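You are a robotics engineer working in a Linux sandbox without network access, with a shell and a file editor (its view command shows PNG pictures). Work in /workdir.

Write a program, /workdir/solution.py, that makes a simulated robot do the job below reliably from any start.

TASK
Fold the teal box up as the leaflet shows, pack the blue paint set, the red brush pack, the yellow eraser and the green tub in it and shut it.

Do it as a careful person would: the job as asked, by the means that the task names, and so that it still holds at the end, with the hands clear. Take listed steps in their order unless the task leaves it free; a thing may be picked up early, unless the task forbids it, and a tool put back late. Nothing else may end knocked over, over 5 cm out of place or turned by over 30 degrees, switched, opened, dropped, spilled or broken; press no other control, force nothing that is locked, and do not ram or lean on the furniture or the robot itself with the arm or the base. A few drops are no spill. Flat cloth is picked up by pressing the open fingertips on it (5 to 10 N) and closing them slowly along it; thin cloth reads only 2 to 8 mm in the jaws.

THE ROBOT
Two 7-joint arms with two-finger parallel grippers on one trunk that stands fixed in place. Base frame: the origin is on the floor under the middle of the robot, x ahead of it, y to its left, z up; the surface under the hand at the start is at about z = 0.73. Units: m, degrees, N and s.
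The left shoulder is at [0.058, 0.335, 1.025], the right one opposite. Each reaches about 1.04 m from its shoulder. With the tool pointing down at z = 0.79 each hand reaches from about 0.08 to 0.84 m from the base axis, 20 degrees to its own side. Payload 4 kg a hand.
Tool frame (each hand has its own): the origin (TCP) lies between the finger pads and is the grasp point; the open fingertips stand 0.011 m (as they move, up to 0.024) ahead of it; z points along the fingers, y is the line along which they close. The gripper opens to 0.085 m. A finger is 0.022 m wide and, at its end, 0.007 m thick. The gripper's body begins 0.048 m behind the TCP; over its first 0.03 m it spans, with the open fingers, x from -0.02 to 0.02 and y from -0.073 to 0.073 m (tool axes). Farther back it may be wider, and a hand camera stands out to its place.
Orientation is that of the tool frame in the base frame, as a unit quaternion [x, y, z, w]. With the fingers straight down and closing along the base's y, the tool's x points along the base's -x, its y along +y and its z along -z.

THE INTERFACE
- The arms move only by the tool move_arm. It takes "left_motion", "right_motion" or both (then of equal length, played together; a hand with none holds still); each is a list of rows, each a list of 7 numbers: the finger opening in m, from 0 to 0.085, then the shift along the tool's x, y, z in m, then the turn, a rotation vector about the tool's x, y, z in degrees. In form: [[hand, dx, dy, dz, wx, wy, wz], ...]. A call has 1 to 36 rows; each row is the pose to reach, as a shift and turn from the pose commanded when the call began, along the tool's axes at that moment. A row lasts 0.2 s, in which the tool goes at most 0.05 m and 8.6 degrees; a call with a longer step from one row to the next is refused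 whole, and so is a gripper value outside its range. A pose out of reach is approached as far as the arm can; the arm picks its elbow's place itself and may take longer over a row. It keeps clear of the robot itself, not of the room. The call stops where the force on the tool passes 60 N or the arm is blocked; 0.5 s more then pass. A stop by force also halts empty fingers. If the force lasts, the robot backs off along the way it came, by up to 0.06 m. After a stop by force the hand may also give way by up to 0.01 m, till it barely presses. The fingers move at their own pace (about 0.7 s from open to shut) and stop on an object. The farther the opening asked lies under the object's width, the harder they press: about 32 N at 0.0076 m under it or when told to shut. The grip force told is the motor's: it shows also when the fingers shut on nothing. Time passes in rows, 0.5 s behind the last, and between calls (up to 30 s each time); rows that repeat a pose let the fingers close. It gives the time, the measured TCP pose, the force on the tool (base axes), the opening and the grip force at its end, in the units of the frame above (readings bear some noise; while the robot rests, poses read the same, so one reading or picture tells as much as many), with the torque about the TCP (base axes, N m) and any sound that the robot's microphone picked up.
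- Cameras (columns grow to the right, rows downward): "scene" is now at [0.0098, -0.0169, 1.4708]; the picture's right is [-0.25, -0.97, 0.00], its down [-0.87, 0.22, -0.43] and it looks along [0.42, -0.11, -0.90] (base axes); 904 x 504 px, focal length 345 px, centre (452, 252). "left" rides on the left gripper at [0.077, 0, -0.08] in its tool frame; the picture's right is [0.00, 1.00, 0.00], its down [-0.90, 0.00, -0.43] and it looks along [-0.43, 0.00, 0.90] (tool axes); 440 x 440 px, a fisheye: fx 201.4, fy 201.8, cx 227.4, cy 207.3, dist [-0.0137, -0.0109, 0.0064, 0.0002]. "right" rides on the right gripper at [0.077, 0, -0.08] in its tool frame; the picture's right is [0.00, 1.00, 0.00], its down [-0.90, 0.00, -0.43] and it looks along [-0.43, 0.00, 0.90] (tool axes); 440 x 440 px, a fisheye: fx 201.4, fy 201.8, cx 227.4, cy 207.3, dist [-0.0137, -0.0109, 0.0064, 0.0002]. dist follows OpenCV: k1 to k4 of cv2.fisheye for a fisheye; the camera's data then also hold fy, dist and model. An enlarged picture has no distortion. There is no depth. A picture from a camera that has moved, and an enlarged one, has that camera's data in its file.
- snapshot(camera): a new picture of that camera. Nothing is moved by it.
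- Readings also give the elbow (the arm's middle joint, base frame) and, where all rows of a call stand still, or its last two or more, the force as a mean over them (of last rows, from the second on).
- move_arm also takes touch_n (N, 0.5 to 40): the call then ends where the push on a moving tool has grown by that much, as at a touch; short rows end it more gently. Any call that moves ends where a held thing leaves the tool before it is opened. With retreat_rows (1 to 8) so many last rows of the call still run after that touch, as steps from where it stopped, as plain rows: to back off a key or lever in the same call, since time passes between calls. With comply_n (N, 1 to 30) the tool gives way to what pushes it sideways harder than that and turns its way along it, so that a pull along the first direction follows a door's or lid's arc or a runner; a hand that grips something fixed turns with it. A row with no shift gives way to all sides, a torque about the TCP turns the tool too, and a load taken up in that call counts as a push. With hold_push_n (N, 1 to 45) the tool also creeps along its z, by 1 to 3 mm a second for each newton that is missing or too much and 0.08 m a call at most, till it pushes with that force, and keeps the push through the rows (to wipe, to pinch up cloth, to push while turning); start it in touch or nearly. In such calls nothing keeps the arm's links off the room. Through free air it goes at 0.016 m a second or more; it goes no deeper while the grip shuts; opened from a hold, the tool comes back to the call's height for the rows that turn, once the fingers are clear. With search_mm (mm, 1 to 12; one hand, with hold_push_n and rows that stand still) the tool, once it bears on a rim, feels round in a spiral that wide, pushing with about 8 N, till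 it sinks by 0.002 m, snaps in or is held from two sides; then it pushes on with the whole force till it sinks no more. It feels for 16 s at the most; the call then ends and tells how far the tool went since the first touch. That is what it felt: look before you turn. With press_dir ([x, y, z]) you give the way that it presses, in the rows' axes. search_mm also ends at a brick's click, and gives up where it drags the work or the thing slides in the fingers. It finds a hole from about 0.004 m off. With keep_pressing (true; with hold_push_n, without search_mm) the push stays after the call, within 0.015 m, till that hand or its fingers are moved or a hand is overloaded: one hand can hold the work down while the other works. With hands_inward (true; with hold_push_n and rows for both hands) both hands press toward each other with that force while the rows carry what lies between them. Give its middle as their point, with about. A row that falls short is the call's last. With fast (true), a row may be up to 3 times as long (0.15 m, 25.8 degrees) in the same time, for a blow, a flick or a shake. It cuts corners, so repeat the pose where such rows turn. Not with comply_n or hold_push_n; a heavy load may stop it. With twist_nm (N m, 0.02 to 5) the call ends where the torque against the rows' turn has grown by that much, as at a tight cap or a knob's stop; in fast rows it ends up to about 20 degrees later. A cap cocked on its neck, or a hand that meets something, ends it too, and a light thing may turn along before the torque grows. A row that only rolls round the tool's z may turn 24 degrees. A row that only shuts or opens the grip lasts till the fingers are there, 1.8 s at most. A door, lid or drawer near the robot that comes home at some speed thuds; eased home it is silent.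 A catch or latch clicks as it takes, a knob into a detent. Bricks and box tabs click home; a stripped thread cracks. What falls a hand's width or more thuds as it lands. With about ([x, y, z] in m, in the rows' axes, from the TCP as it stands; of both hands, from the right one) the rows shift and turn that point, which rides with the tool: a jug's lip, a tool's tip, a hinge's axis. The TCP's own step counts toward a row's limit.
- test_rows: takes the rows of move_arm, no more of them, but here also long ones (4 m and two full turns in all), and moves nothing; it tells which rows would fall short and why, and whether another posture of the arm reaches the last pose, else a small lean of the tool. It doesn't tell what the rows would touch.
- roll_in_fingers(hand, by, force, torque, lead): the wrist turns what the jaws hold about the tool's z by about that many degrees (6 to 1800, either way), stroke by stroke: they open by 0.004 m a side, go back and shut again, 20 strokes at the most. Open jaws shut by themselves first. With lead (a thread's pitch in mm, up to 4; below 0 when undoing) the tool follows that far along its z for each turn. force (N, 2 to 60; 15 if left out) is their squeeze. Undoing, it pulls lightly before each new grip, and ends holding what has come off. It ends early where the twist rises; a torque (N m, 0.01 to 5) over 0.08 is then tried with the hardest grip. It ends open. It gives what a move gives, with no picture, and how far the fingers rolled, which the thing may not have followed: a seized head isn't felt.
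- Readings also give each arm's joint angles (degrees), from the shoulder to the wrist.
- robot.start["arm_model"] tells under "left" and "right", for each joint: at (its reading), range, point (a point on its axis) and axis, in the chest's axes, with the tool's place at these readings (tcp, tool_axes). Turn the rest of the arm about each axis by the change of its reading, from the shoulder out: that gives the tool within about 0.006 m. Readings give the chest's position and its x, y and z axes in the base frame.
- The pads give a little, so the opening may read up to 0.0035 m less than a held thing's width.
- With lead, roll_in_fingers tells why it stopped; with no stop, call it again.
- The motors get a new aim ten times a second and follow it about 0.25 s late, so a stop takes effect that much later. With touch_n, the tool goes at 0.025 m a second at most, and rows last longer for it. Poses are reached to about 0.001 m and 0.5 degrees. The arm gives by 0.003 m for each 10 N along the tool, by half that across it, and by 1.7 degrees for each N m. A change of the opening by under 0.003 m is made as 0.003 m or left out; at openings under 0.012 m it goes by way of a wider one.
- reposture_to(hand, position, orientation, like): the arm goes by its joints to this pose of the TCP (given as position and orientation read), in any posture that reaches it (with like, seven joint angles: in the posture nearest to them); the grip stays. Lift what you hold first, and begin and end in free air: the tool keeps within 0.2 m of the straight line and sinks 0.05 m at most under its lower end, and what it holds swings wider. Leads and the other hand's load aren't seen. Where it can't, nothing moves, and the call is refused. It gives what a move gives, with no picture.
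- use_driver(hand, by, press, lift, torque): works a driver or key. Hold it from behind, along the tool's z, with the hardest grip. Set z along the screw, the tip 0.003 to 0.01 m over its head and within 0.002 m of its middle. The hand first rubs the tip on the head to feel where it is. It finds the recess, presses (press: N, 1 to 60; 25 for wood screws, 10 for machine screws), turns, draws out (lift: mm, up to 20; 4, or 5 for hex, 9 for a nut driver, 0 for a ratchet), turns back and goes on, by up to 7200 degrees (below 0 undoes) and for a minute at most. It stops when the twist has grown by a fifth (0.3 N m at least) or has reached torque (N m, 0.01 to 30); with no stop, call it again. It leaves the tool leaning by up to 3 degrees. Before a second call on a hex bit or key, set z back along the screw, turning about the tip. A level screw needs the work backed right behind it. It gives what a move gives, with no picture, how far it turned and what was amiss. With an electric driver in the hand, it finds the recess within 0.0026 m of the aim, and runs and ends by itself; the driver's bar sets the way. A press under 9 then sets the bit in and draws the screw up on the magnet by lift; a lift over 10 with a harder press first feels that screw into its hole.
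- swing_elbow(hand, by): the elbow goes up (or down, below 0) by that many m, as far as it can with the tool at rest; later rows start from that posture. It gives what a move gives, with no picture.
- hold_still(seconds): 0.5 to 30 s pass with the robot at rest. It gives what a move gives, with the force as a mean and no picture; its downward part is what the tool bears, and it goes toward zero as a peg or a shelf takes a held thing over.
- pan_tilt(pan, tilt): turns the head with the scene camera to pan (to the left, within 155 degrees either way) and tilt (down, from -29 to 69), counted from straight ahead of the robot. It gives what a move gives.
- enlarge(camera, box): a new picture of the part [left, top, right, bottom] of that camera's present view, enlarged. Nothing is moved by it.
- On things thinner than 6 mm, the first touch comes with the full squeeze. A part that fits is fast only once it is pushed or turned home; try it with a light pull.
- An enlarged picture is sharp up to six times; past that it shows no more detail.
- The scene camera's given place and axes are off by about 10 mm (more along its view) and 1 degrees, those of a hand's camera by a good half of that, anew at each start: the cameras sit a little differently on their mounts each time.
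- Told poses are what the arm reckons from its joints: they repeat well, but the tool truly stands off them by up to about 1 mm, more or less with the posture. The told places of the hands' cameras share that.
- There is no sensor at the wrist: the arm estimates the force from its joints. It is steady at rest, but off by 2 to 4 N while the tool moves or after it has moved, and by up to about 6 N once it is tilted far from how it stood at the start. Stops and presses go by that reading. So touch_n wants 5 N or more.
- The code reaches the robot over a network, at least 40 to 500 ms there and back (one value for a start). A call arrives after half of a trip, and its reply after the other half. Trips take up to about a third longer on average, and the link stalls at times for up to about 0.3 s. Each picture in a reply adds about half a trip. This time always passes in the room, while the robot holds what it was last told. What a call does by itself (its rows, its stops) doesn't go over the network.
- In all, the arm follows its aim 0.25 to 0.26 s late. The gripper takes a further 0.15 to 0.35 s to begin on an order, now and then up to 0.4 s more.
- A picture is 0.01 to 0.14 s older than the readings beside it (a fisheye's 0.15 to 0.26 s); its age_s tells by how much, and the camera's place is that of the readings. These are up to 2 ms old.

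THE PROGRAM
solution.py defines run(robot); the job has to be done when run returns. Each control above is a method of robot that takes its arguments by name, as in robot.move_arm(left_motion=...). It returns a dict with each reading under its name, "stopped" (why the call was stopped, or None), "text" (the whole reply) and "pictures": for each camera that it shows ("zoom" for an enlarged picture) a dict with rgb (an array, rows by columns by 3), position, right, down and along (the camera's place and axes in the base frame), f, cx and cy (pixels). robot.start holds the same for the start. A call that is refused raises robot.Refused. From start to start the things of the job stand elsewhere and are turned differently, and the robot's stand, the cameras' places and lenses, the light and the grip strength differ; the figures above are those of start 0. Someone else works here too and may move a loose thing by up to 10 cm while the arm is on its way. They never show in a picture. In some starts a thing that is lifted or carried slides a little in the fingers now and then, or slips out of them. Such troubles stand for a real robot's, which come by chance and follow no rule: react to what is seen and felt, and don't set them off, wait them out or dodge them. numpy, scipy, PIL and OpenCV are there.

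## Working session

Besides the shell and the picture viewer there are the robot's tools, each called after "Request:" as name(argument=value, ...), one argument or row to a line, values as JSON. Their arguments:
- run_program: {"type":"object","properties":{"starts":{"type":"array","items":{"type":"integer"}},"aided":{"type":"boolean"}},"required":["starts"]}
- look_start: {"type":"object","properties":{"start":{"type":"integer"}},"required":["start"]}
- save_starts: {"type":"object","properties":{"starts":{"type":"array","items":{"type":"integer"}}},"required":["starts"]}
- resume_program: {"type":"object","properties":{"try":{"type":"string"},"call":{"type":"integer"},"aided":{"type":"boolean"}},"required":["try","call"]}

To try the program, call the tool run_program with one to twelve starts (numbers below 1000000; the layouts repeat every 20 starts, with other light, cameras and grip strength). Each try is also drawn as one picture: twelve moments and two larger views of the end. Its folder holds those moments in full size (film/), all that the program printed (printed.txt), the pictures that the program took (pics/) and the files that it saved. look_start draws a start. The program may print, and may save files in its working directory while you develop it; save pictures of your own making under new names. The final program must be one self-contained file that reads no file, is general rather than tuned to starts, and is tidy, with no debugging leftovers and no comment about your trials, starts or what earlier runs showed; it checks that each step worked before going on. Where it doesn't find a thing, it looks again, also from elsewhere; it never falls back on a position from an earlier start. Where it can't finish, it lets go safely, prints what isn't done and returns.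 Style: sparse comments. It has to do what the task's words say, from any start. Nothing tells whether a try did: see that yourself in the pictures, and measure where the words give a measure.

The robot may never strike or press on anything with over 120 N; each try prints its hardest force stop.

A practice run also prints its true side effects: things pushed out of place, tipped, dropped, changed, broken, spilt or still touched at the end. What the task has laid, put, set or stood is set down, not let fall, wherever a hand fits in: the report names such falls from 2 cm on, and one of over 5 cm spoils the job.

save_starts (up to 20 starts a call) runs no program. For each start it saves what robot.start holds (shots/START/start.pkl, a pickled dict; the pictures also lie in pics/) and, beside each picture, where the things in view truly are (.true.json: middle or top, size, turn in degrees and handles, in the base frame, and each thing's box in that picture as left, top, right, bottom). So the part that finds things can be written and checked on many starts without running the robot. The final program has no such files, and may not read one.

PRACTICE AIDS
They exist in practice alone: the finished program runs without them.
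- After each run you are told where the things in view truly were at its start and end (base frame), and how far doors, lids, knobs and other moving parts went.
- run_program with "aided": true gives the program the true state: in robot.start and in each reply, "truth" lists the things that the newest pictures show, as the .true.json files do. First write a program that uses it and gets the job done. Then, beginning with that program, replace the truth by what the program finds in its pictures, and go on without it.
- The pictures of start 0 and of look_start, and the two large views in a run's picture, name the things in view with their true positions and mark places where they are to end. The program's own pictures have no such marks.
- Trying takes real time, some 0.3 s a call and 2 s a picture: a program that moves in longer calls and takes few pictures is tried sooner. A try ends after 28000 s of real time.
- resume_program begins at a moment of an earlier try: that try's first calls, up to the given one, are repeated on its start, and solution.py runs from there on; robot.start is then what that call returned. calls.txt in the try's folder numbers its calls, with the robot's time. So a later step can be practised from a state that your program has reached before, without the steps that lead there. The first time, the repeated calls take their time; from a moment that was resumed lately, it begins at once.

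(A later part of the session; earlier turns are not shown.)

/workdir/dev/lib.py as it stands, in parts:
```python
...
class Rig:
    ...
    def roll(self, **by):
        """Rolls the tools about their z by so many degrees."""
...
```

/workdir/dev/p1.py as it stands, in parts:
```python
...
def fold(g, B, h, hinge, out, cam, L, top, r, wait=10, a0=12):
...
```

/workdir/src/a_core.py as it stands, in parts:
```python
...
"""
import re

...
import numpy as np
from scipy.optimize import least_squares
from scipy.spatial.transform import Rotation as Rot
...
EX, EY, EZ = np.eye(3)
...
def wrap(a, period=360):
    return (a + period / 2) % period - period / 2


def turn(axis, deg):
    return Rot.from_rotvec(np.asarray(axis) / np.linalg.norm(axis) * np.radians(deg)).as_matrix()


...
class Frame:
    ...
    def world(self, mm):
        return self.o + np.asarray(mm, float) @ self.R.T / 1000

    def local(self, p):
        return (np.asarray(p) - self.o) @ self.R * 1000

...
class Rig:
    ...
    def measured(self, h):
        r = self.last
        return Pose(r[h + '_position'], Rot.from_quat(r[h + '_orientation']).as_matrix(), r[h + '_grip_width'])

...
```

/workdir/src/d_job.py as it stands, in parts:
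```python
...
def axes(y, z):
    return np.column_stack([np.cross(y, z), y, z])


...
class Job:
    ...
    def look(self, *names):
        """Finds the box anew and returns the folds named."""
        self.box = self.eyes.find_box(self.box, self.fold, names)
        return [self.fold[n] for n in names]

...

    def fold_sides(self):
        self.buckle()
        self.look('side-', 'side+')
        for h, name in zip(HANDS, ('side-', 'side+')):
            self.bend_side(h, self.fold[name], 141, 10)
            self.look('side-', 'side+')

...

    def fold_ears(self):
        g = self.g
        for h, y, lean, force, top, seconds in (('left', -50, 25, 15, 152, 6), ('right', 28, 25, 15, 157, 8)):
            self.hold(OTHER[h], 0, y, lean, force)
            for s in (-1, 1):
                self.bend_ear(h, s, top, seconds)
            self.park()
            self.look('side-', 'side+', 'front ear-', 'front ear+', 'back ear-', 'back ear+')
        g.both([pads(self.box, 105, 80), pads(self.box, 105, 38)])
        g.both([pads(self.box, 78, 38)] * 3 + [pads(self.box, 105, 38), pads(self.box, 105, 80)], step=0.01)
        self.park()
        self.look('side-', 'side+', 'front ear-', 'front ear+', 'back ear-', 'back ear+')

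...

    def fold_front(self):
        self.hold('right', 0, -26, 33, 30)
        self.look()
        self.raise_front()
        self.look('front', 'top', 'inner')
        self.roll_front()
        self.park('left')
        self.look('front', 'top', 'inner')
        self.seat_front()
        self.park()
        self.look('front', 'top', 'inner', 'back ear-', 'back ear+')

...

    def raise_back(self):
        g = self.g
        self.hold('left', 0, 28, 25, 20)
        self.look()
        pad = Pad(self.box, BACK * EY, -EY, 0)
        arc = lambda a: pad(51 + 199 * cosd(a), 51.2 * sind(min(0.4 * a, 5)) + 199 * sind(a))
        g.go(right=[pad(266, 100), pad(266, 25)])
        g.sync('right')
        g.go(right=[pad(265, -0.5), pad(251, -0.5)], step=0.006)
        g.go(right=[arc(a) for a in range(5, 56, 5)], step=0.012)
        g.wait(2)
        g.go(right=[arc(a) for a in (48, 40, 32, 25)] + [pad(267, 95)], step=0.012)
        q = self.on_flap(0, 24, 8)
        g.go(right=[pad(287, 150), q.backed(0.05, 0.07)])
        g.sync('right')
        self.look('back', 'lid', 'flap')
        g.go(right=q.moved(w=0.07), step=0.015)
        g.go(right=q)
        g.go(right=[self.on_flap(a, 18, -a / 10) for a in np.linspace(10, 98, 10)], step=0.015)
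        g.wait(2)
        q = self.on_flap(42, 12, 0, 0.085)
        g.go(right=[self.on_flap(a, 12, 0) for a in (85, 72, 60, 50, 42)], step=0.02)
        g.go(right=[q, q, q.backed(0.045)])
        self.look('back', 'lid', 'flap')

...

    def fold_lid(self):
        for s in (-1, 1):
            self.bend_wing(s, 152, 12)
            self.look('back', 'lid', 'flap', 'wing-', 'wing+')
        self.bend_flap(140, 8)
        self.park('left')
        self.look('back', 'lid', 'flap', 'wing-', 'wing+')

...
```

View /workdir/tmp/a.png

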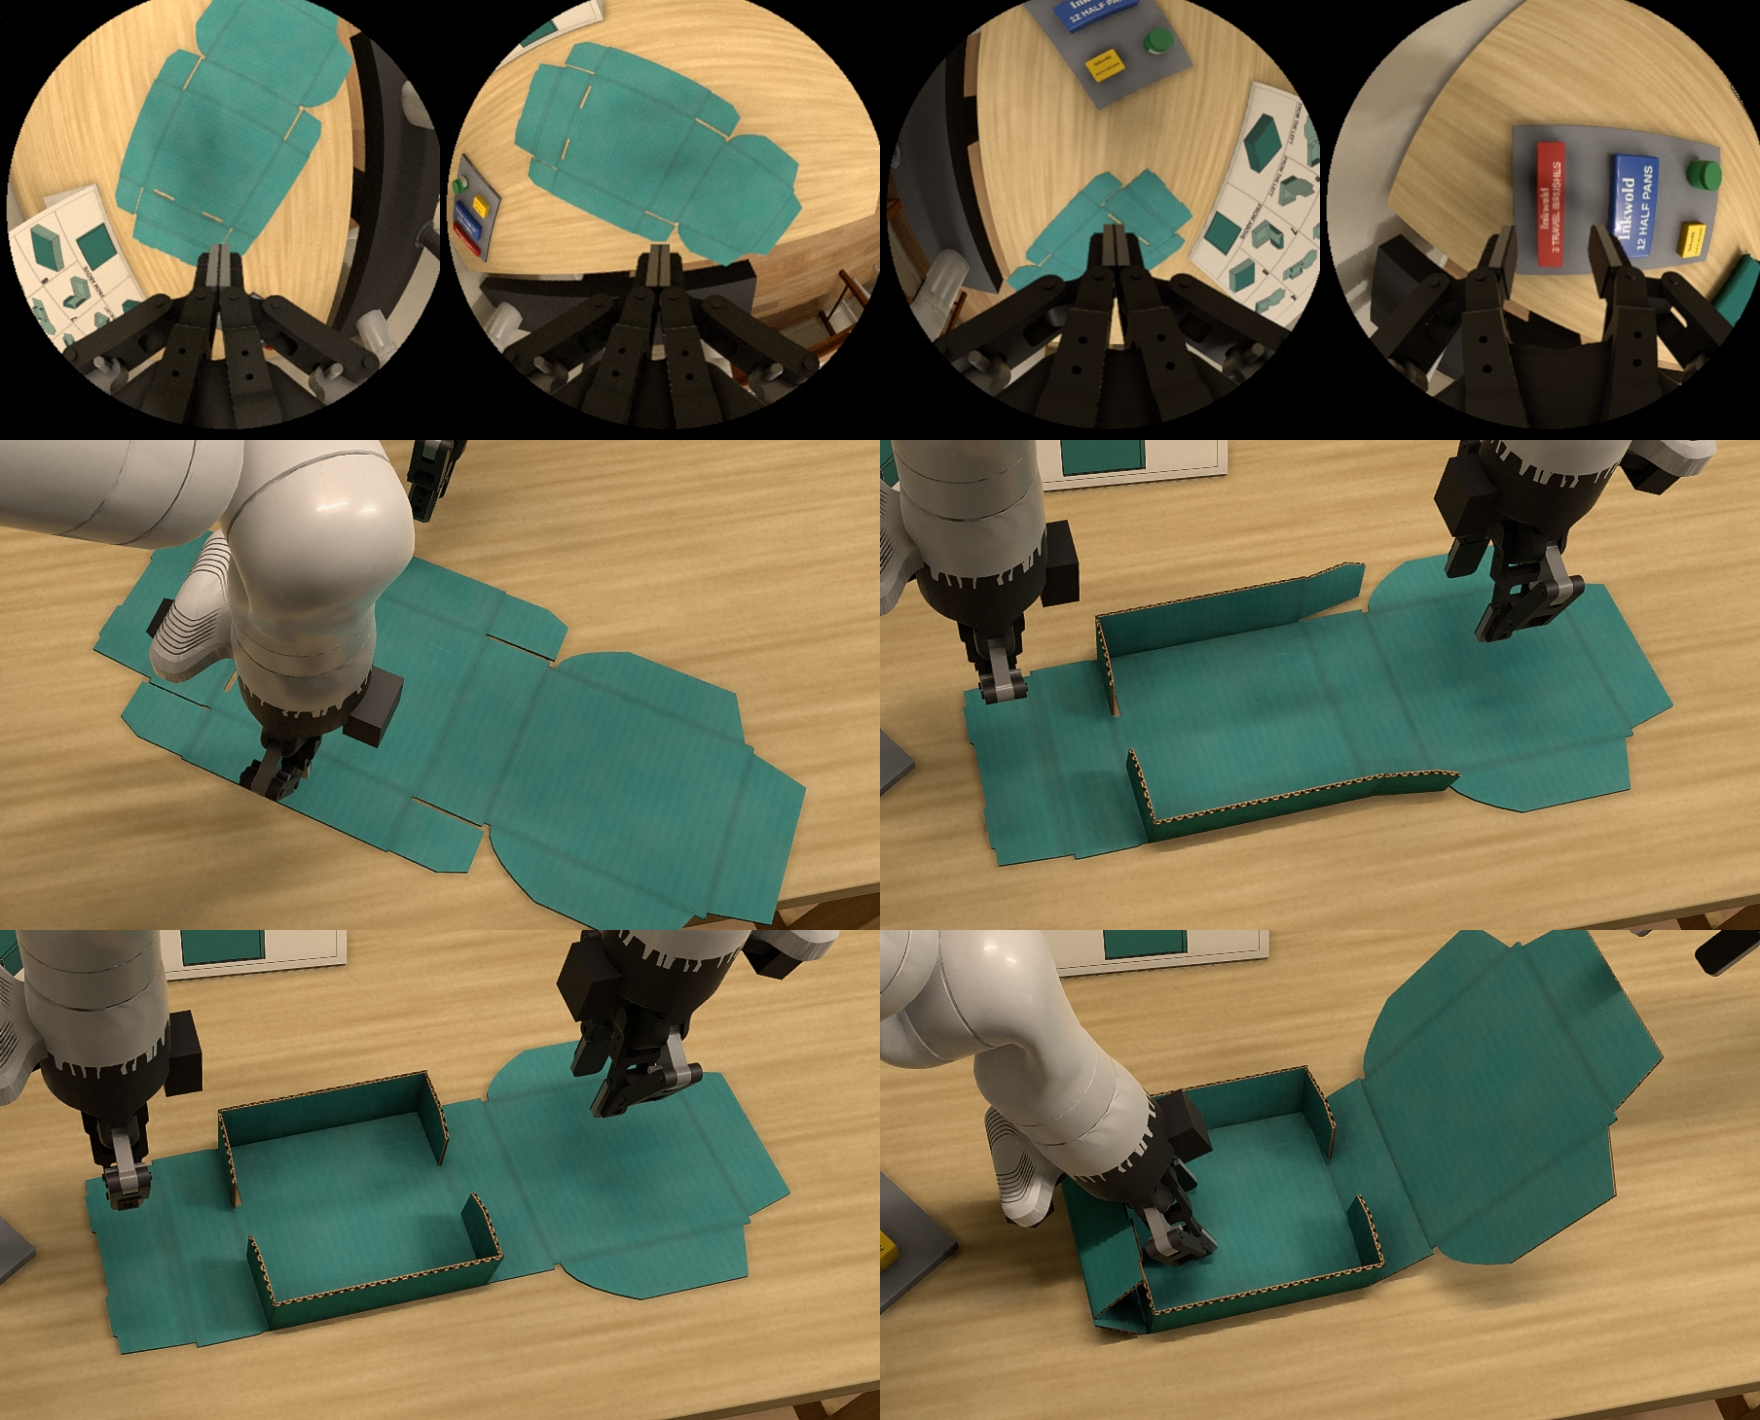

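```bash
cd /workdir/src && cat > b_model.py <<'E'


CARD = 2.6


def mirrored(half):
    return [(-x, y) for x, y in half[:1]] + half + [(-x, y) for x, y in half[:0:-1]]


def blank():
    """name: (parent, outline as it lies flat); an outline runs anticlockwise and begins with its crease."""
    shapes = {
        'floor': (None, mirrored([(81.5, -86.6), (81.5, 86.6)])),
        'front': ('floor', mirrored([(82, 86.6), (82, 137.8)])),
        'top': ('front', mirrored([(82, 137.8), (82, 144.5)])),
        'inner': ('top', mirrored([(79.5, 144.5), (77.5, 194.7), (63, 194.7), (61, 197.2), (28, 197.2), (26, 194.7)])),
        'back': ('floor', mirrored([(-82, -86.6), (-82, -137.7)])),
        'lid': ('back', mirrored([(-77.5, -137.7), (-77.5, -300.7)])),
        'flap': ('lid', mirrored([(-72, -300.7), (-60, -343.7)]))}
    ear = [(84.5, 83.3), (130.8, 83.3), (130.8, 121.6), (119.8, 141.6), (84.5, 141.6)]
    for s, tag in ((-1, '-'), (1, '+')):
        for name, parent, outline, e in (
                ('side', 'floor', [(81.5, 83.3), (81.5, -83.3), (132.7, -83.3), (132.7, 83.3)], 1),
                ('front ear', 'side' + tag, ear, 1), ('back ear', 'side' + tag, ear, -1),
                ('wing', 'lid', [(77.5, -142.7), (77.5, -295), (120, -278), (120, -190), (109.5, -170.7),
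                                 (101.5, -158.2), (91.5, -148.2)], 1)):
            points = [(s * x, e * y) for x, y in outline]
            shapes[name + tag] = parent, points if s * e > 0 else points[1::-1] + points[:1:-1]
    return shapes


class Panel:
    def __init__(self, parent, outline):
        corners = np.array([(x, y, CARD / 2) for x, y in outline])
        self.parent, self.pivot, self.axis = parent, corners[0], corners[1] - corners[0]
        points, tangents = [], []
        for a, b in zip(corners, np.roll(corners, -1, 0)):
            length = np.linalg.norm(b - a)
            for s in np.linspace(0, 1, int(length / 5) + 2)[1:-1]:
                points.append(a + (b - a) * s)
                tangents.append((b - a) / length)
        self.points, self.tangents = np.array(points), np.array(tangents)


PANELS = {name: Panel(*shape) for name, shape in blank().items()}


def descendants(name):
    return [name] + [d for n, p in PANELS.items() if p.parent == name for d in descendants(n)]


def outline(box, fold, eye, names=PANELS):
    """Points on the edges of the faces that look toward eye, the edges' directions and their outward normals."""
    placed = {'floor': (np.eye(3), np.zeros(3))}

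    def place(name):
        if name not in placed:
            panel = PANELS[name]
            (R, t), bend = place(panel.parent), turn(panel.axis, fold[name])
            placed[name] = R @ bend, t + R @ (panel.pivot - bend @ panel.pivot)
        return placed[name]

    parts, eye = [], box.local(eye)
    for name in names:
        (R, t), panel = place(name), PANELS[name]
        points, tangents = panel.points @ R.T + t, panel.tangents @ R.T
        face = R[:, 2] * np.sign(R[:, 2] @ (eye - points[0]))
        parts.append((points + face * CARD / 2, tangents, panel.tangents[:, [1, 0, 2]] * [1, -1, 0] @ R.T))
    points, tangents, normals = map(np.vstack, zip(*parts))
    return box.world(points), tangents @ box.R.T, normals @ box.R.T


class Good:
    """size is (along the fingers' width, between the fingers, height); place and heading are in the box frame."""

    def __init__(self, name, size, place, heading):
        self.name, self.size, self.place, self.heading = name, size, place, heading
        self.colour, self.round = name.split()[0], 'tub' in name


GOODS = (Good('red brush pack', (128, 26, 18), (0, -57), 0), Good('blue paint set', (112, 52, 21), (0, -3), 0),
         Good('yellow eraser', (34, 44, 18), (-28, 47), 90), Good('green tub', (36, 36, 37), (29, 47), 90))
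E
cat > c_view.py <<'E'


class View:
    """A picture with its camera. error is the camera's turn (degrees) and shift (mm) in its mount's axes."""

    def __init__(self, picture, error, mount=np.eye(3)):
        self.picture, self.mount = picture, mount
        self.rgb = cv2.GaussianBlur(np.asarray(picture['rgb'], np.float32), (0, 0), 0.7)
        r, g, b = cv2.split(self.rgb)
        self.chroma = g - r
        self.teal = np.clip((g - r) / (g + r + 20) * 6 - 0.4, 0, 1)
        self.correct(error)

    def correct(self, error):
        p, M = self.picture, self.mount
        self.eye = p['position'] + M @ error[3:] / 1000
        self.R = M @ Rot.from_rotvec(error[:3], degrees=True).as_matrix() @ M.T @ np.column_stack(
            [p['right'], p['down'], p['along']])

    def project(self, points):
        p, c = self.picture, (points - self.eye) @ self.R
        if p.get('model') == 'fisheye':
            r = np.hypot(c[..., 0], c[..., 1]) + 1e-9
            t = np.arctan2(r, c[..., 2])
            scale = t * np.polyval([*p['dist'][::-1], 1], t * t) / r
        else:
            scale = 1 / np.maximum(c[..., 2], 1e-3)
        return c[..., :2] * scale[..., None] * [p['f'], p.get('fy') or p['f']] + [p['cx'] - 0.5, p['cy'] - 0.5]

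    def pixels_per_mm(self, point):
        return self.picture['f'] / np.linalg.norm(point - self.eye) / 1000

    @staticmethod
    def sample(image, uv):
        return np.nan_to_num(map_coordinates(image, [uv[..., 1], uv[..., 0]], order=1, cval=np.nan))

    def edges(self, points, tangents, normals):
        uv = self.project(points)
        n = (self.project(points + tangents * 1e-3) - uv)[:, ::-1] * [1, -1]
        n *= np.sign(np.sum(n * (self.project(points + normals * 1e-3) - uv), 1))[:, None]
        return uv, n / (np.linalg.norm(n, axis=1, keepdims=True) + 1e-9)

    def contrast(self, edges, off):
        """For each edge point: teal off px inside it, and not teal as far outside."""
        uv, n = self.edges(*edges)
        inside = np.all((uv > off) & (uv < np.array(self.teal.shape[::-1]) - off - 1), 1)
        return (self.sample(self.teal, uv - n * off) - self.sample(self.teal, uv + n * off)) * inside

    def match(self, edges, reach):
        """Which edge points have the end of a teal face within reach px, where that is, and across what direction."""
        uv, n = self.edges(*edges)
        s = np.arange(-reach - 2, reach + 2.01, 0.5)
        line = uv[:, None] + s[:, None] * n[:, None]
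        chroma, teal = self.sample(self.chroma, line), self.sample(self.teal, line)
        drop = chroma[:, :-4] - chroma[:, 4:]
        valid = (teal[:, :-8] > 0.6) & (np.minimum(teal[:, 6:-2], teal[:, 8:]) < 0.4)
        i = np.argmax(drop[:, 2:-2] * valid * np.exp(-(s[4:-4] / (1.5 * reach)) ** 2), 1)
        rows = np.arange(len(i))
        a, b, c = (drop[rows, i + k] for k in (1, 2, 3))
        at = s[i + 4] + 0.5 * np.clip((c - a) / np.maximum(4 * b - 2 * a - 2 * c, 1e-3), -1, 1)
        ok = valid[rows, i] & (b > 10) & np.all((line >= 0) & (line <= np.array(self.teal.shape[::-1]) - 1), (1, 2))
        return ok, (uv + at[:, None] * n)[ok], n[ok]

    def search(self, box, fold, levels):
        """The box's pose that fits best, on grids of (span mm, step mm, span degrees, step degrees)."""
        for span, step, swing, notch in levels:
            teal = cv2.GaussianBlur(self.teal, (0, 0), 0.4 * step * self.pixels_per_mm(box.o))
            points, _, normals = (a[::3] for a in outline(box, fold, self.eye))
            pairs = np.array([points - normals * step / 1000, points + normals * step / 1000]) - box.o
            grid = np.arange(-span, span + 1, step) / 1000
            places = box.o + np.array([(x, y, 0) for x in grid for y in grid])
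            found = []
            for a in np.arange(-swing, swing + 0.1, notch):
                seen = self.sample(teal, self.project(places[:, None, None] + pairs @ turn(EZ, a).T))
                score = np.mean(seen[:, 0] * (1.3 - seen[:, 1]), 1)
                found.append((score.max(), a, places[score.argmax()]))
            _, a, o = max(found, key=lambda f: f[0])
            box = Frame(o, wrap(box.yaw + a))
        return box

    def scan(self, box, fold, ranges, off):
        """Sets the folds named in ranges to the values there that fit best."""
        names, off = descendants(next(iter(ranges))), max(1.5, off * self.pixels_per_mm(box.o))
        trials = [dict(zip(ranges, values)) for values in product(*ranges.values())]
        fold.update(max(trials, key=lambda t: self.contrast(outline(box, {**fold, **t}, self.eye, names), off).sum()))

    def refine(self, box, fold, names, reaches=(5, 3, 1.8)):
        """Fits the box's pose and the folds named; returns the pose and the number of edge points that agree."""
        start = np.array([0, 0, 0] + [fold[n] for n in names], float)

        def edges(x):
            frame = Frame(box.o + [x[0] / 1000, x[1] / 1000, 0], box.yaw + x[2])
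            return frame, outline(frame, {**fold, **dict(zip(names, x[3:]))}, self.eye)

        def misfit(x):
            return np.r_[np.sum((self.project(edges(x)[1][0][ok]) - uv) * n, 1), (x - start) / 10]

        x = start
        for reach in reaches:
            ok, uv, n = self.match(edges(x)[1], max(2, round(reach * self.pixels_per_mm(box.o))))
            fit = least_squares(misfit, x, loss='cauchy', f_scale=0.8, max_nfev=12)
            x = fit.x
        fold.update(zip(names, x[3:]))
        return edges(x)[0], int(np.sum(np.abs(fit.fun[:len(uv)]) < 1.2))


def calibrate(box, views):
    """Fits the flat blank's pose and each camera's error to (camera, view) pairs."""
    flat, cameras = dict.fromkeys(PANELS, 0.0), list(dict(views))
    spread = np.array([50, 50, 10] + [1, 1, 1, 9, 9, 9] * len(cameras))

    def apply(x):
        for camera, view in views:
            view.correct(x[3:].reshape(-1, 6)[cameras.index(camera)])
        return Frame(box.o + [x[0] / 1000, x[1] / 1000, 0], box.yaw + x[2])

    def misfit(x):
        points = outline(apply(x), flat, box.o + EZ)[0]
        return np.concatenate([np.sum((view.project(points[ok]) - uv) * n, 1)
                               for (_, view), (ok, uv, n) in zip(views, matches)] + [x / spread])

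    x = np.zeros(len(spread))
    seen = [view.search(box, flat, ((120, 12, 20, 4), (12, 4, 4.5, 1.5))) for _, view in views]
    box = seen[-1]
    for reach in (8, 5, 3, 2):
        matches = [view.match(outline(at, flat, view.eye), reach) for (_, view), at in zip(views, seen)]
        fit = least_squares(misfit, x, loss='cauchy', f_scale=reach / 4, x_scale=spread, max_nfev=25)
        x = fit.x
        seen = [apply(x)] * len(views)
    close = np.split(np.abs(fit.fun[:-len(x)]) < 1, np.cumsum([len(m[1]) for m in matches])[:-1])
    return seen[0], dict(zip(cameras, x[3:].reshape(-1, 6))), [int(c.sum()) for c in close]
E
sed -i 's/^import re$/import re\nfrom itertools import product/; s/^from scipy.optimize import least_squares$/from scipy.ndimage import map_coordinates\nfrom scipy.optimize import least_squares/' a_core.py
cat > ../dev/vis.py <<'E'
import pickle, glob, json, sys, time, os
for n in ('a_core', 'b_model', 'c_view', 'c_eyes'):
    if os.path.exists('/workdir/src/%s.py' % n): exec(open('/workdir/src/%s.py' % n).read())
TRUE = {'side-': 'right side', 'side+': 'left side', 'front ear-': 'right front ear', 'front ear+': 'left front ear', 'back ear-': 'right back ear',
        'back ear+': 'left back ear', 'front': 'front wall', 'top': 'wall top', 'inner': 'inner wall', 'back': 'back wall', 'lid': 'lid',
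        'flap': 'lid flap', 'wing-': 'right lid wing', 'wing+': 'left lid wing'}
def load(run):
    d = '/workdir/runs/' + run; I = pickle.load(open(d + '/index.pkl', 'rb'))
    F = [f for f in sorted(glob.glob(d + '/pics/*.png')) if not os.path.basename(f).startswith('000')]
    assert len(F) == len(I), (len(F), len(I))
    for i, f in zip(I, F):
        i['file'] = f; i['pic'] = dict(i['cam'], rgb=cv2.imread(f)[..., ::-1].copy())
        t = i['things'].get('teal box')
        i['box'] = t and Frame([*t['centre'][:2], 0.73], wrap(t['yaw'] + 180))
        i['fold'] = {k: i['things'].get('teal box ' + v, {}).get('now', 0.0) for k, v in TRUE.items()}; i['fold']['floor'] = 0
        h = i['kw'].get('camera'); i['camera'] = h
        i['mount'] = np.eye(3) if h == 'scene' else Rot.from_quat(i['last'][h + '_orientation']).as_matrix()
    return I
def draw(view, box, fold, k=1):
    im = cv2.resize(view.picture['rgb'][..., ::-1], None, fx=k, fy=k, interpolation=cv2.INTER_CUBIC)
    for u, v in (view.project(outline(box, fold, view.eye)[0]) + 0.5) * k - 0.5: cv2.circle(im, (int(round(u)), int(round(v))), 1, (0, 0, 255), -1)
    return im
def cal(I):
    use = [I[7]] + [I[5]] * 0 + I[6:7] + I[1:6]
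    views = [(i['camera'], View(i['pic'], np.zeros(6), i['mount'])) for i in [I[8], I[6]] + I[1:6]]
    T = I[1]['box']
    return views, T, calibrate(Frame(T.o + [0.015, -0.02, 0], T.yaw + 2), views)
E
cd /workdir && cat > tmp/t1.py <<'E'
exec(open('/workdir/dev/vis.py').read())
for run in ('045_start1','045_start10','045_start16'):
    I=load(run); t=time.time(); views,T,(B,err,n)=cal(I)
    print(run,'%.1fs'%(time.time()-t),T.local(B.o).round(1),round(B.yaw-T.yaw,2),n,{k:v.round(1).tolist() for k,v in err.items()})
    if run=='045_start1': cv2.imwrite('tmp/a.png',draw(views[0][1],B,dict.fromkeys(PANELS,0),2)[130:,330:1600])
E
python3 tmp/t1.py
```

```text
045_start1 2.5s [ 1.4 -1.1  0. ] -0.1 [319, 194, 278, 290, 336, 297, 288] {'scene': [0.3, 0.0, -0.5, 11.5, -9.6, -1.6], 'left': [-0.3, -0.0, -0.0, -13.7, -2.5, 1.5], 'right': [0.2, 0.3, 0.7, 5.2, 5.2, 0.6]}
045_start10 2.7s [ 0.1 -0.8  0. ] -0.08 [330, 159, 255, 282, 317, 306, 323] {'scene': [-0.2, 0.3, -1.1, 4.5, 12.0, 14.8], 'left': [0.2, 0.1, 0.2, 5.4, 10.2, -13.3], 'right': [-0.5, -0.0, -0.2, -0.2, 5.8, -0.3]}
045_start16 2.7s [ 0.6 -0.6  0. ] -0.27 [338, 195, 260, 268, 315, 298, 333] {'scene': [-0.1, 0.3, -0.3, 5.6, -5.3, -2.6], 'left': [0.7, -0.3, 0.3, 3.1, 13.0, 5.0], 'right': [0.8, 0.2, -0.2, -8.7, 7.1, -2.0]}
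```

View /workdir/tmp/a.png

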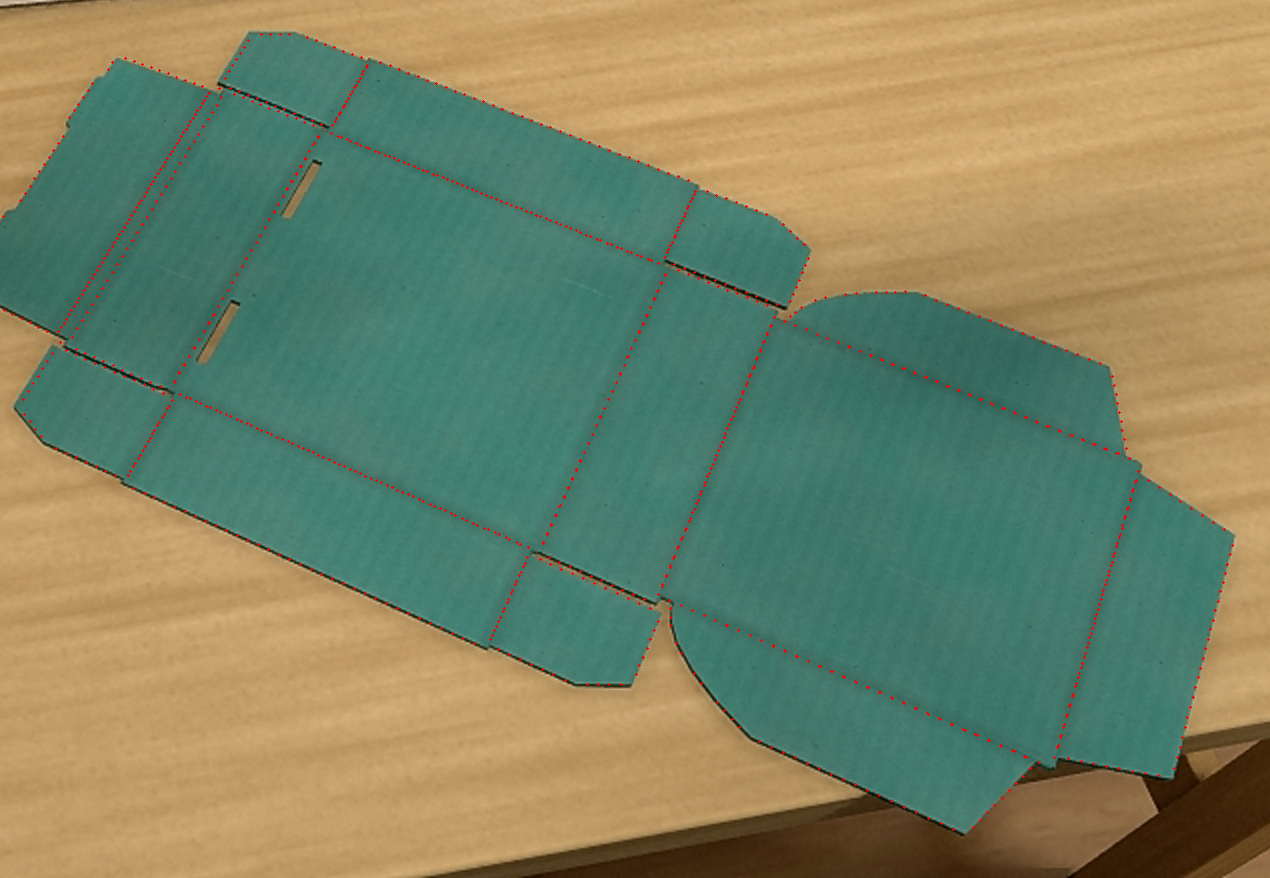

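```bash
cd /workdir && cat > tmp/t2.py <<'E'
exec(open('/workdir/dev/vis.py').read())
from collections import defaultdict
R=defaultdict(list)
for run in ('045_start1','045_start10','045_start16'):
    I=load(run); views,T,(B,err,n)=cal(I); flat=dict.fromkeys(PANELS,0.)
    for cam,v in views:
        if cam=='left': continue
        for name,p in PANELS.items():
            e=outline(B,flat,v.eye,[name]); ok,uv,nn=v.match(e,2)
            if not ok.any(): continue
            r=np.sum((uv-v.project(e[0][ok]))*nn,1)/np.sum((v.project(e[0][ok]+e[2][ok]*1e-3)-v.project(e[0][ok]))*nn,1)
            for t,q,x in zip(p.tangents[ok],p.points[ok],r): R[(name,tuple(t[:2].round(1).tolist()),cam)].append((x,*q[:2]))
for k in sorted(R):
    if k[2]=='scene' and len(R[k])>5:
        a=np.array(R[k]); b=np.array(R.get((*k[:2],'right'),[[9]]))
        print(k[0],a[:,1:].mean(0).round().astype(int).tolist(),'%.1f/%.1f'%(np.median(a[:,0]),np.median(b[:,0])),end=' | ')
E
python3 tmp/t2.py
cat > tmp/t3.py <<'E'
exec(open('/workdir/dev/vis.py').read())
A=np.arange
SC={'side':lambda n:({n:A(-4,125,1.5)},1.3),'front ear':lambda n:({n:A(-40,130,1.5)},1.3),'back ear':lambda n:({n:A(-40,130,1.5)},1.3),'wing':lambda n:({n:A(-8,125,1.5)},1.3),
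 'flap':lambda n:({n:A(-40,115,2)},2),'back':lambda n:({'back':A(-2,100,4),'lid':A(-4,100,2)},4),'front':lambda n:({'front':A(0,100,3),'inner':A(0,115,4)},1.8)}
for run in sys.argv[1:]:
    I=load(run); views,T,(B,err,n)=cal(I); prev=dict.fromkeys(PANELS,0.)
    for i in I[9:]:
        if i['name']!='zoom' or 'find_box' not in i['where']: continue
        t=time.time(); v=View(i['pic'],err['scene']); T=i['box']; tf=i['fold']; stage=[w for w in i['where'] if w not in('run','look','find_box','zoom')][-1]
        names={'fold_sides':['side-','side+'],'fold_ears':['side-','side+','front ear-','front ear+','back ear-','back ear+'],'fold_front':['front'],'raise_back':['back','flap'],'fold_lid':['back','flap','wing-','wing+']}.get(stage,[])
        f={k:(tf[k]+np.random.uniform(-6,6) if abs(tf[k])>3 else 0) for k in tf}
        b=v.search(Frame(T.o+[0.03,-0.04,0],T.yaw+7),f,((108,12,20,4),(12,4,4.5,1.5)))
        b,_=v.refine(b,f,[],(6,3))
        for nm in names: v.scan(b,f,*SC[nm.rstrip('+-')](nm))
        free=[k for k in PANELS if k in names or k!='floor' and abs(f[k])>3]
        b,sup=v.refine(b,f,free)
        print(i['n'],stage[:10],'%.1fs'%(time.time()-t),T.local(b.o)[:2].round(1),'%.1f'%(b.yaw-T.yaw),sup,' '.join('%s %.0f/%.0f'%(k.replace('front ear','FE').replace('back ear','BE'),f[k],tf[k]) for k in free if abs(f[k]-tf[k])>2.5))
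E
python3 tmp/t3.py 045_start1
```

```text
back [-82, -112] -0.6/-1.7 | back [82, -112] -0.7/-1.9 | back ear+ [84, -112] -0.7/-2.2 | back ear+ [131, -102] -0.1/-0.0 | back ear+ [125, -132] 0.3/0.3 | back ear+ [102, -142] -0.3/-0.6 | back ear- [-131, -102] -0.1/-0.0 | back ear- [-84, -112] -0.5/-1.9 | back ear- [-125, -132] 0.2/0.2 | back ear- [-102, -142] 0.0/-0.4 | flap [-66, -322] 0.4/0.5 | flap [66, -322] 0.5/0.3 | flap [0, -344] 0.0/0.0 | front [-82, 110] 0.6/-1.0 | front [82, 107] 0.5/-0.8 | front [2, 87] 2.3/2.0 | front ear+ [102, 142] 2.2/2.2 | front ear+ [125, 132] 1.4/1.2 | front ear+ [84, 103] -1.0/-2.5 | front ear+ [131, 102] 0.0/0.0 | front ear- [-102, 142] 1.9/2.3 | front ear- [-125, 132] 1.2/2.8 | front ear- [-131, 102] -0.1/0.0 | front ear- [-84, 109] -0.7/-2.8 | inner [0, 196] -0.2/-0.1 | inner [-78, 170] -1.0/-1.2 | inner [78, 170] -1.0/-1.2 | lid [-78, -219] 0.7/0.7 | lid [78, -237] 0.2/0.8 | lid [0, -301] 0.7/1.7 | side+ [133, 0] -0.0/-0.0 | side- [-133, 0] -0.1/-0.0 | wing+ [84, -145] -0.0/-1.1 | wing+ [96, -153] -0.4/-0.8 | wing+ [106, -164] -0.2/-0.4 | wing+ [115, -180] -0.1/-0.2 | wing+ [120, -234] 0.1/0.1 | wing+ [99, -286] -0.8/-0.5 | wing- [-84, -145] -0.2/-1.0 | wing- [-96, -153] -0.5/-0.8 | wing- [-115, -180] -0.2/-0.5 | wing- [-106, -164] -0.2/-0.5 | wing- [-120, -234] 0.1/0.1 | wing- [-99, -286] -0.4/-0.5 | 25 place_blan 0.3s [ 1.4 -1.4] -0.1 259 
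32 place_blan 0.3s [ 0.8 -1.3] -0.1 167 
34 place_blan 0.3s [ 0.6 -1.2] -0.0 199 
41 place_blan 0.3s [ 0. -1.] -0.7 129 
51 fold_sides 0.4s [ 0.6 -1.4] -0.7 134 
65 fold_sides 0.4s [ 0.6 -1. ] -0.3 327 
79 fold_sides 0.4s [ 1.  -1.6] -0.7 346 
93 fold_ears 0.4s [ 0.8 -1.6] 0.1 338 FE- -2/88
107 fold_ears 0.5s [ 1.  -1.4] 0.2 329 
111 fold_ears 0.5s [ 0.4 -1.5] -0.8 324 FE- -2/88
115 fold_front 0.6s [ 0.2 -1.4] -0.7 277 inner 3/-0 BE+ 88/91
125 fold_front 0.6s [ 0.9 -1.4] -0.7 276 
139 fold_front 0.6s [ 0.6 -1.2] -0.7 278 top 50/55 inner 47/36 FE- 91/88 FE+ 93/88
146 fold_front 0.6s [ 0.7 -1.2] -0.6 363 front 41/44 top 59/55 side- 85/88 FE- 92/88 FE+ 92/88
150 raise_back 0.9s [ 0.8 -1.3] -0.6 295 front 41/44 top 58/55 inner 32/36 FE+ 93/88
157 raise_back 0.8s [ 0.9 -1.3] -0.6 314 top 58/55 inner 31/36 lid 21/54 FE+ 82/88
164 raise_back 0.9s [  -2.1 -125.4] -1.8 78 front 59/44 top 58/55 back 63/91 lid 94/18 flap 111/-2 BE- 178/88 BE+ 84/86
172 fold_lid 0.9s [  12.8 -111.3] 20.2 84 front 42/44 top 43/55 inner 58/36 back -10/91 lid 52/17 flap -40/-12 side- 84/81 FE- 82/88 wing- 115/88 side+ 60/81 FE+ 84/88 wing+ 25/0
180 fold_lid 0.9s [  12.6 -109. ] 20.4 97 top 52/55 inner 53/36 back -23/91 lid 58/16 flap -40/-12 FE- 85/88 BE- 101/88 wing- 119/88 side+ 67/81 BE+ 98/86 wing+ -7/88
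190 fold_lid 0.9s [ 0.6 -1.4] -0.2 413 front 41/44 top 58/55 FE- 92/88 FE+ 91/88
200 pack 0.5s [ 0.5 -0.7] 0.1 399 top 43/55 inner 57/36 FE- 91/88 FE+ 91/88
210 pack 0.5s [ 0.5 -1.1] 0.1 401 front 49/52 top 43/55 inner 58/36
220 pack 0.5s [ 0.6 -1.2] 0.1 394 top 45/55 inner 55/36 FE- 91/88 FE+ 85/88
230 pack 0.5s [ 0.7 -1.2] 0.1 391 top 43/55 inner 59/36
245 shut 0.5s [ 2.3 -1.9] 0.2 364 front 31/36 top 54/50 inner 37/32 side- 73/70
```

```bash
cd /workdir
python3 - <<'E'
s=open('/workdir/src/b_model.py').read()
s=s.replace("[(79.5, 144.5), (77.5, 194.7),","[(78.5, 144.5), (76.5, 194.7),")
s=s.replace("    ear = [(84.5, 83.3), (130.8, 83.3), (130.8, 121.6), (119.8, 141.6), (84.5, 141.6)]\n","    ear = lambda end: [(85, 83.3), (130.8, 83.3), (130.8, end - 20), (120, end), (85, end)]\n")
s=s.replace("('front ear', 'side' + tag, ear, 1), ('back ear', 'side' + tag, ear, -1),","('front ear', 'side' + tag, ear(143.7), 1), ('back ear', 'side' + tag, ear(141.5), -1),")
s=s.replace("[(-72, -300.7), (-60, -343.7)]","[(-72.4, -300.7), (-60.4, -343.7)]")
open('/workdir/src/b_model.py','w').write(s)
E
cat > tmp/t4.py <<'E'
exec(open('/workdir/dev/vis.py').read())
from collections import defaultdict
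S=defaultdict(list); tiles=[]
for run in ('045_start1','045_start10'):
    I=load(run)
    for i in I:
        if 'find_good' in i['where'] or i['name']=='left' and 'pack' in i['where']:
            tiles.append(i['pic']['rgb'][...,::-1])
for s in range(20):
    st=pickle.load(open(f'shots/{s}/start.pkl','rb'))
    for cam in ('scene','left'):
        T=json.load(open(glob.glob(f'shots/{s}/pics/*{cam}*.true.json')[0]))['things']
        rgb=st['pictures'][cam]['rgb']; hsv=cv2.cvtColor(rgb.astype('f')/255,cv2.COLOR_RGB2HSV)
        for t in T:
            k=t['name'].split()[0]
            if t['name'] in [g.name for g in GOODS]+['teal box lid','starter goods board']:
                l,tp,r,b=[int(v) for v in t['box']]; w,h=r-l,b-tp
                p=hsv[max(0,tp+h//4):b-h//4,max(0,l+w//4):r-w//4].reshape(-1,3)
                if len(p)>20:
                    p=p[p[:,1]>=np.percentile(p[:,1],50)]; p[:,0]=(p[:,0]+30)%360-30; S[k].append(np.median(p,0))
        if cam=='scene':
            v=View(st['pictures'][cam],np.zeros(6)); b=[t for t in T if t['name']=='teal box'][0]
            F=Frame([*b['centre'][:2],.73],b['yaw']+180); uv=v.project(F.world([[175,-150,0],[170,-200,0],[150,-320,0]])).astype(int)
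            S['wood'].append(np.median([hsv[y,x] for x,y in uv],0))
for k in S: print(k,len(S[k]),np.percentile(S[k],[3,50,97],axis=0).round(2).T.tolist())
z=[t for t in tiles if t.shape[1]>500]; f=[t for t in tiles if t.shape[1]<500]
cv2.imwrite('tmp/a.png',np.vstack([np.hstack([cv2.resize(t,(660,368)) for t in (z[0],z[4])]),np.hstack([f[1],f[2],f[7]])]))
E
python3 tmp/t4.py
```

```text
blue 40 [[218.53, 221.21, 236.69], [0.14, 0.63, 0.72], [0.4, 0.51, 0.75]]
red 40 [[4.9, 6.8, 9.05], [0.59, 0.69, 0.82], [0.46, 0.65, 0.84]]
yellow 40 [[42.57, 45.72, 50.63], [0.61, 0.83, 0.95], [0.6, 0.79, 0.96]]
green 40 [[108.42, 125.63, 133.62], [0.28, 0.51, 0.6], [0.27, 0.39, 0.61]]
starter 38 [[33.07, 219.16, 221.72], [0.16, 0.45, 0.6], [0.4, 0.46, 0.68]]
wood 20 [[33.88, 37.78, 40.0], [0.17, 0.41, 0.47], [0.59, 0.86, 0.97]]
teal 4 [[170.8, 173.36, 177.35], [0.46, 0.5, 0.51], [0.51, 0.55, 0.59]]
```

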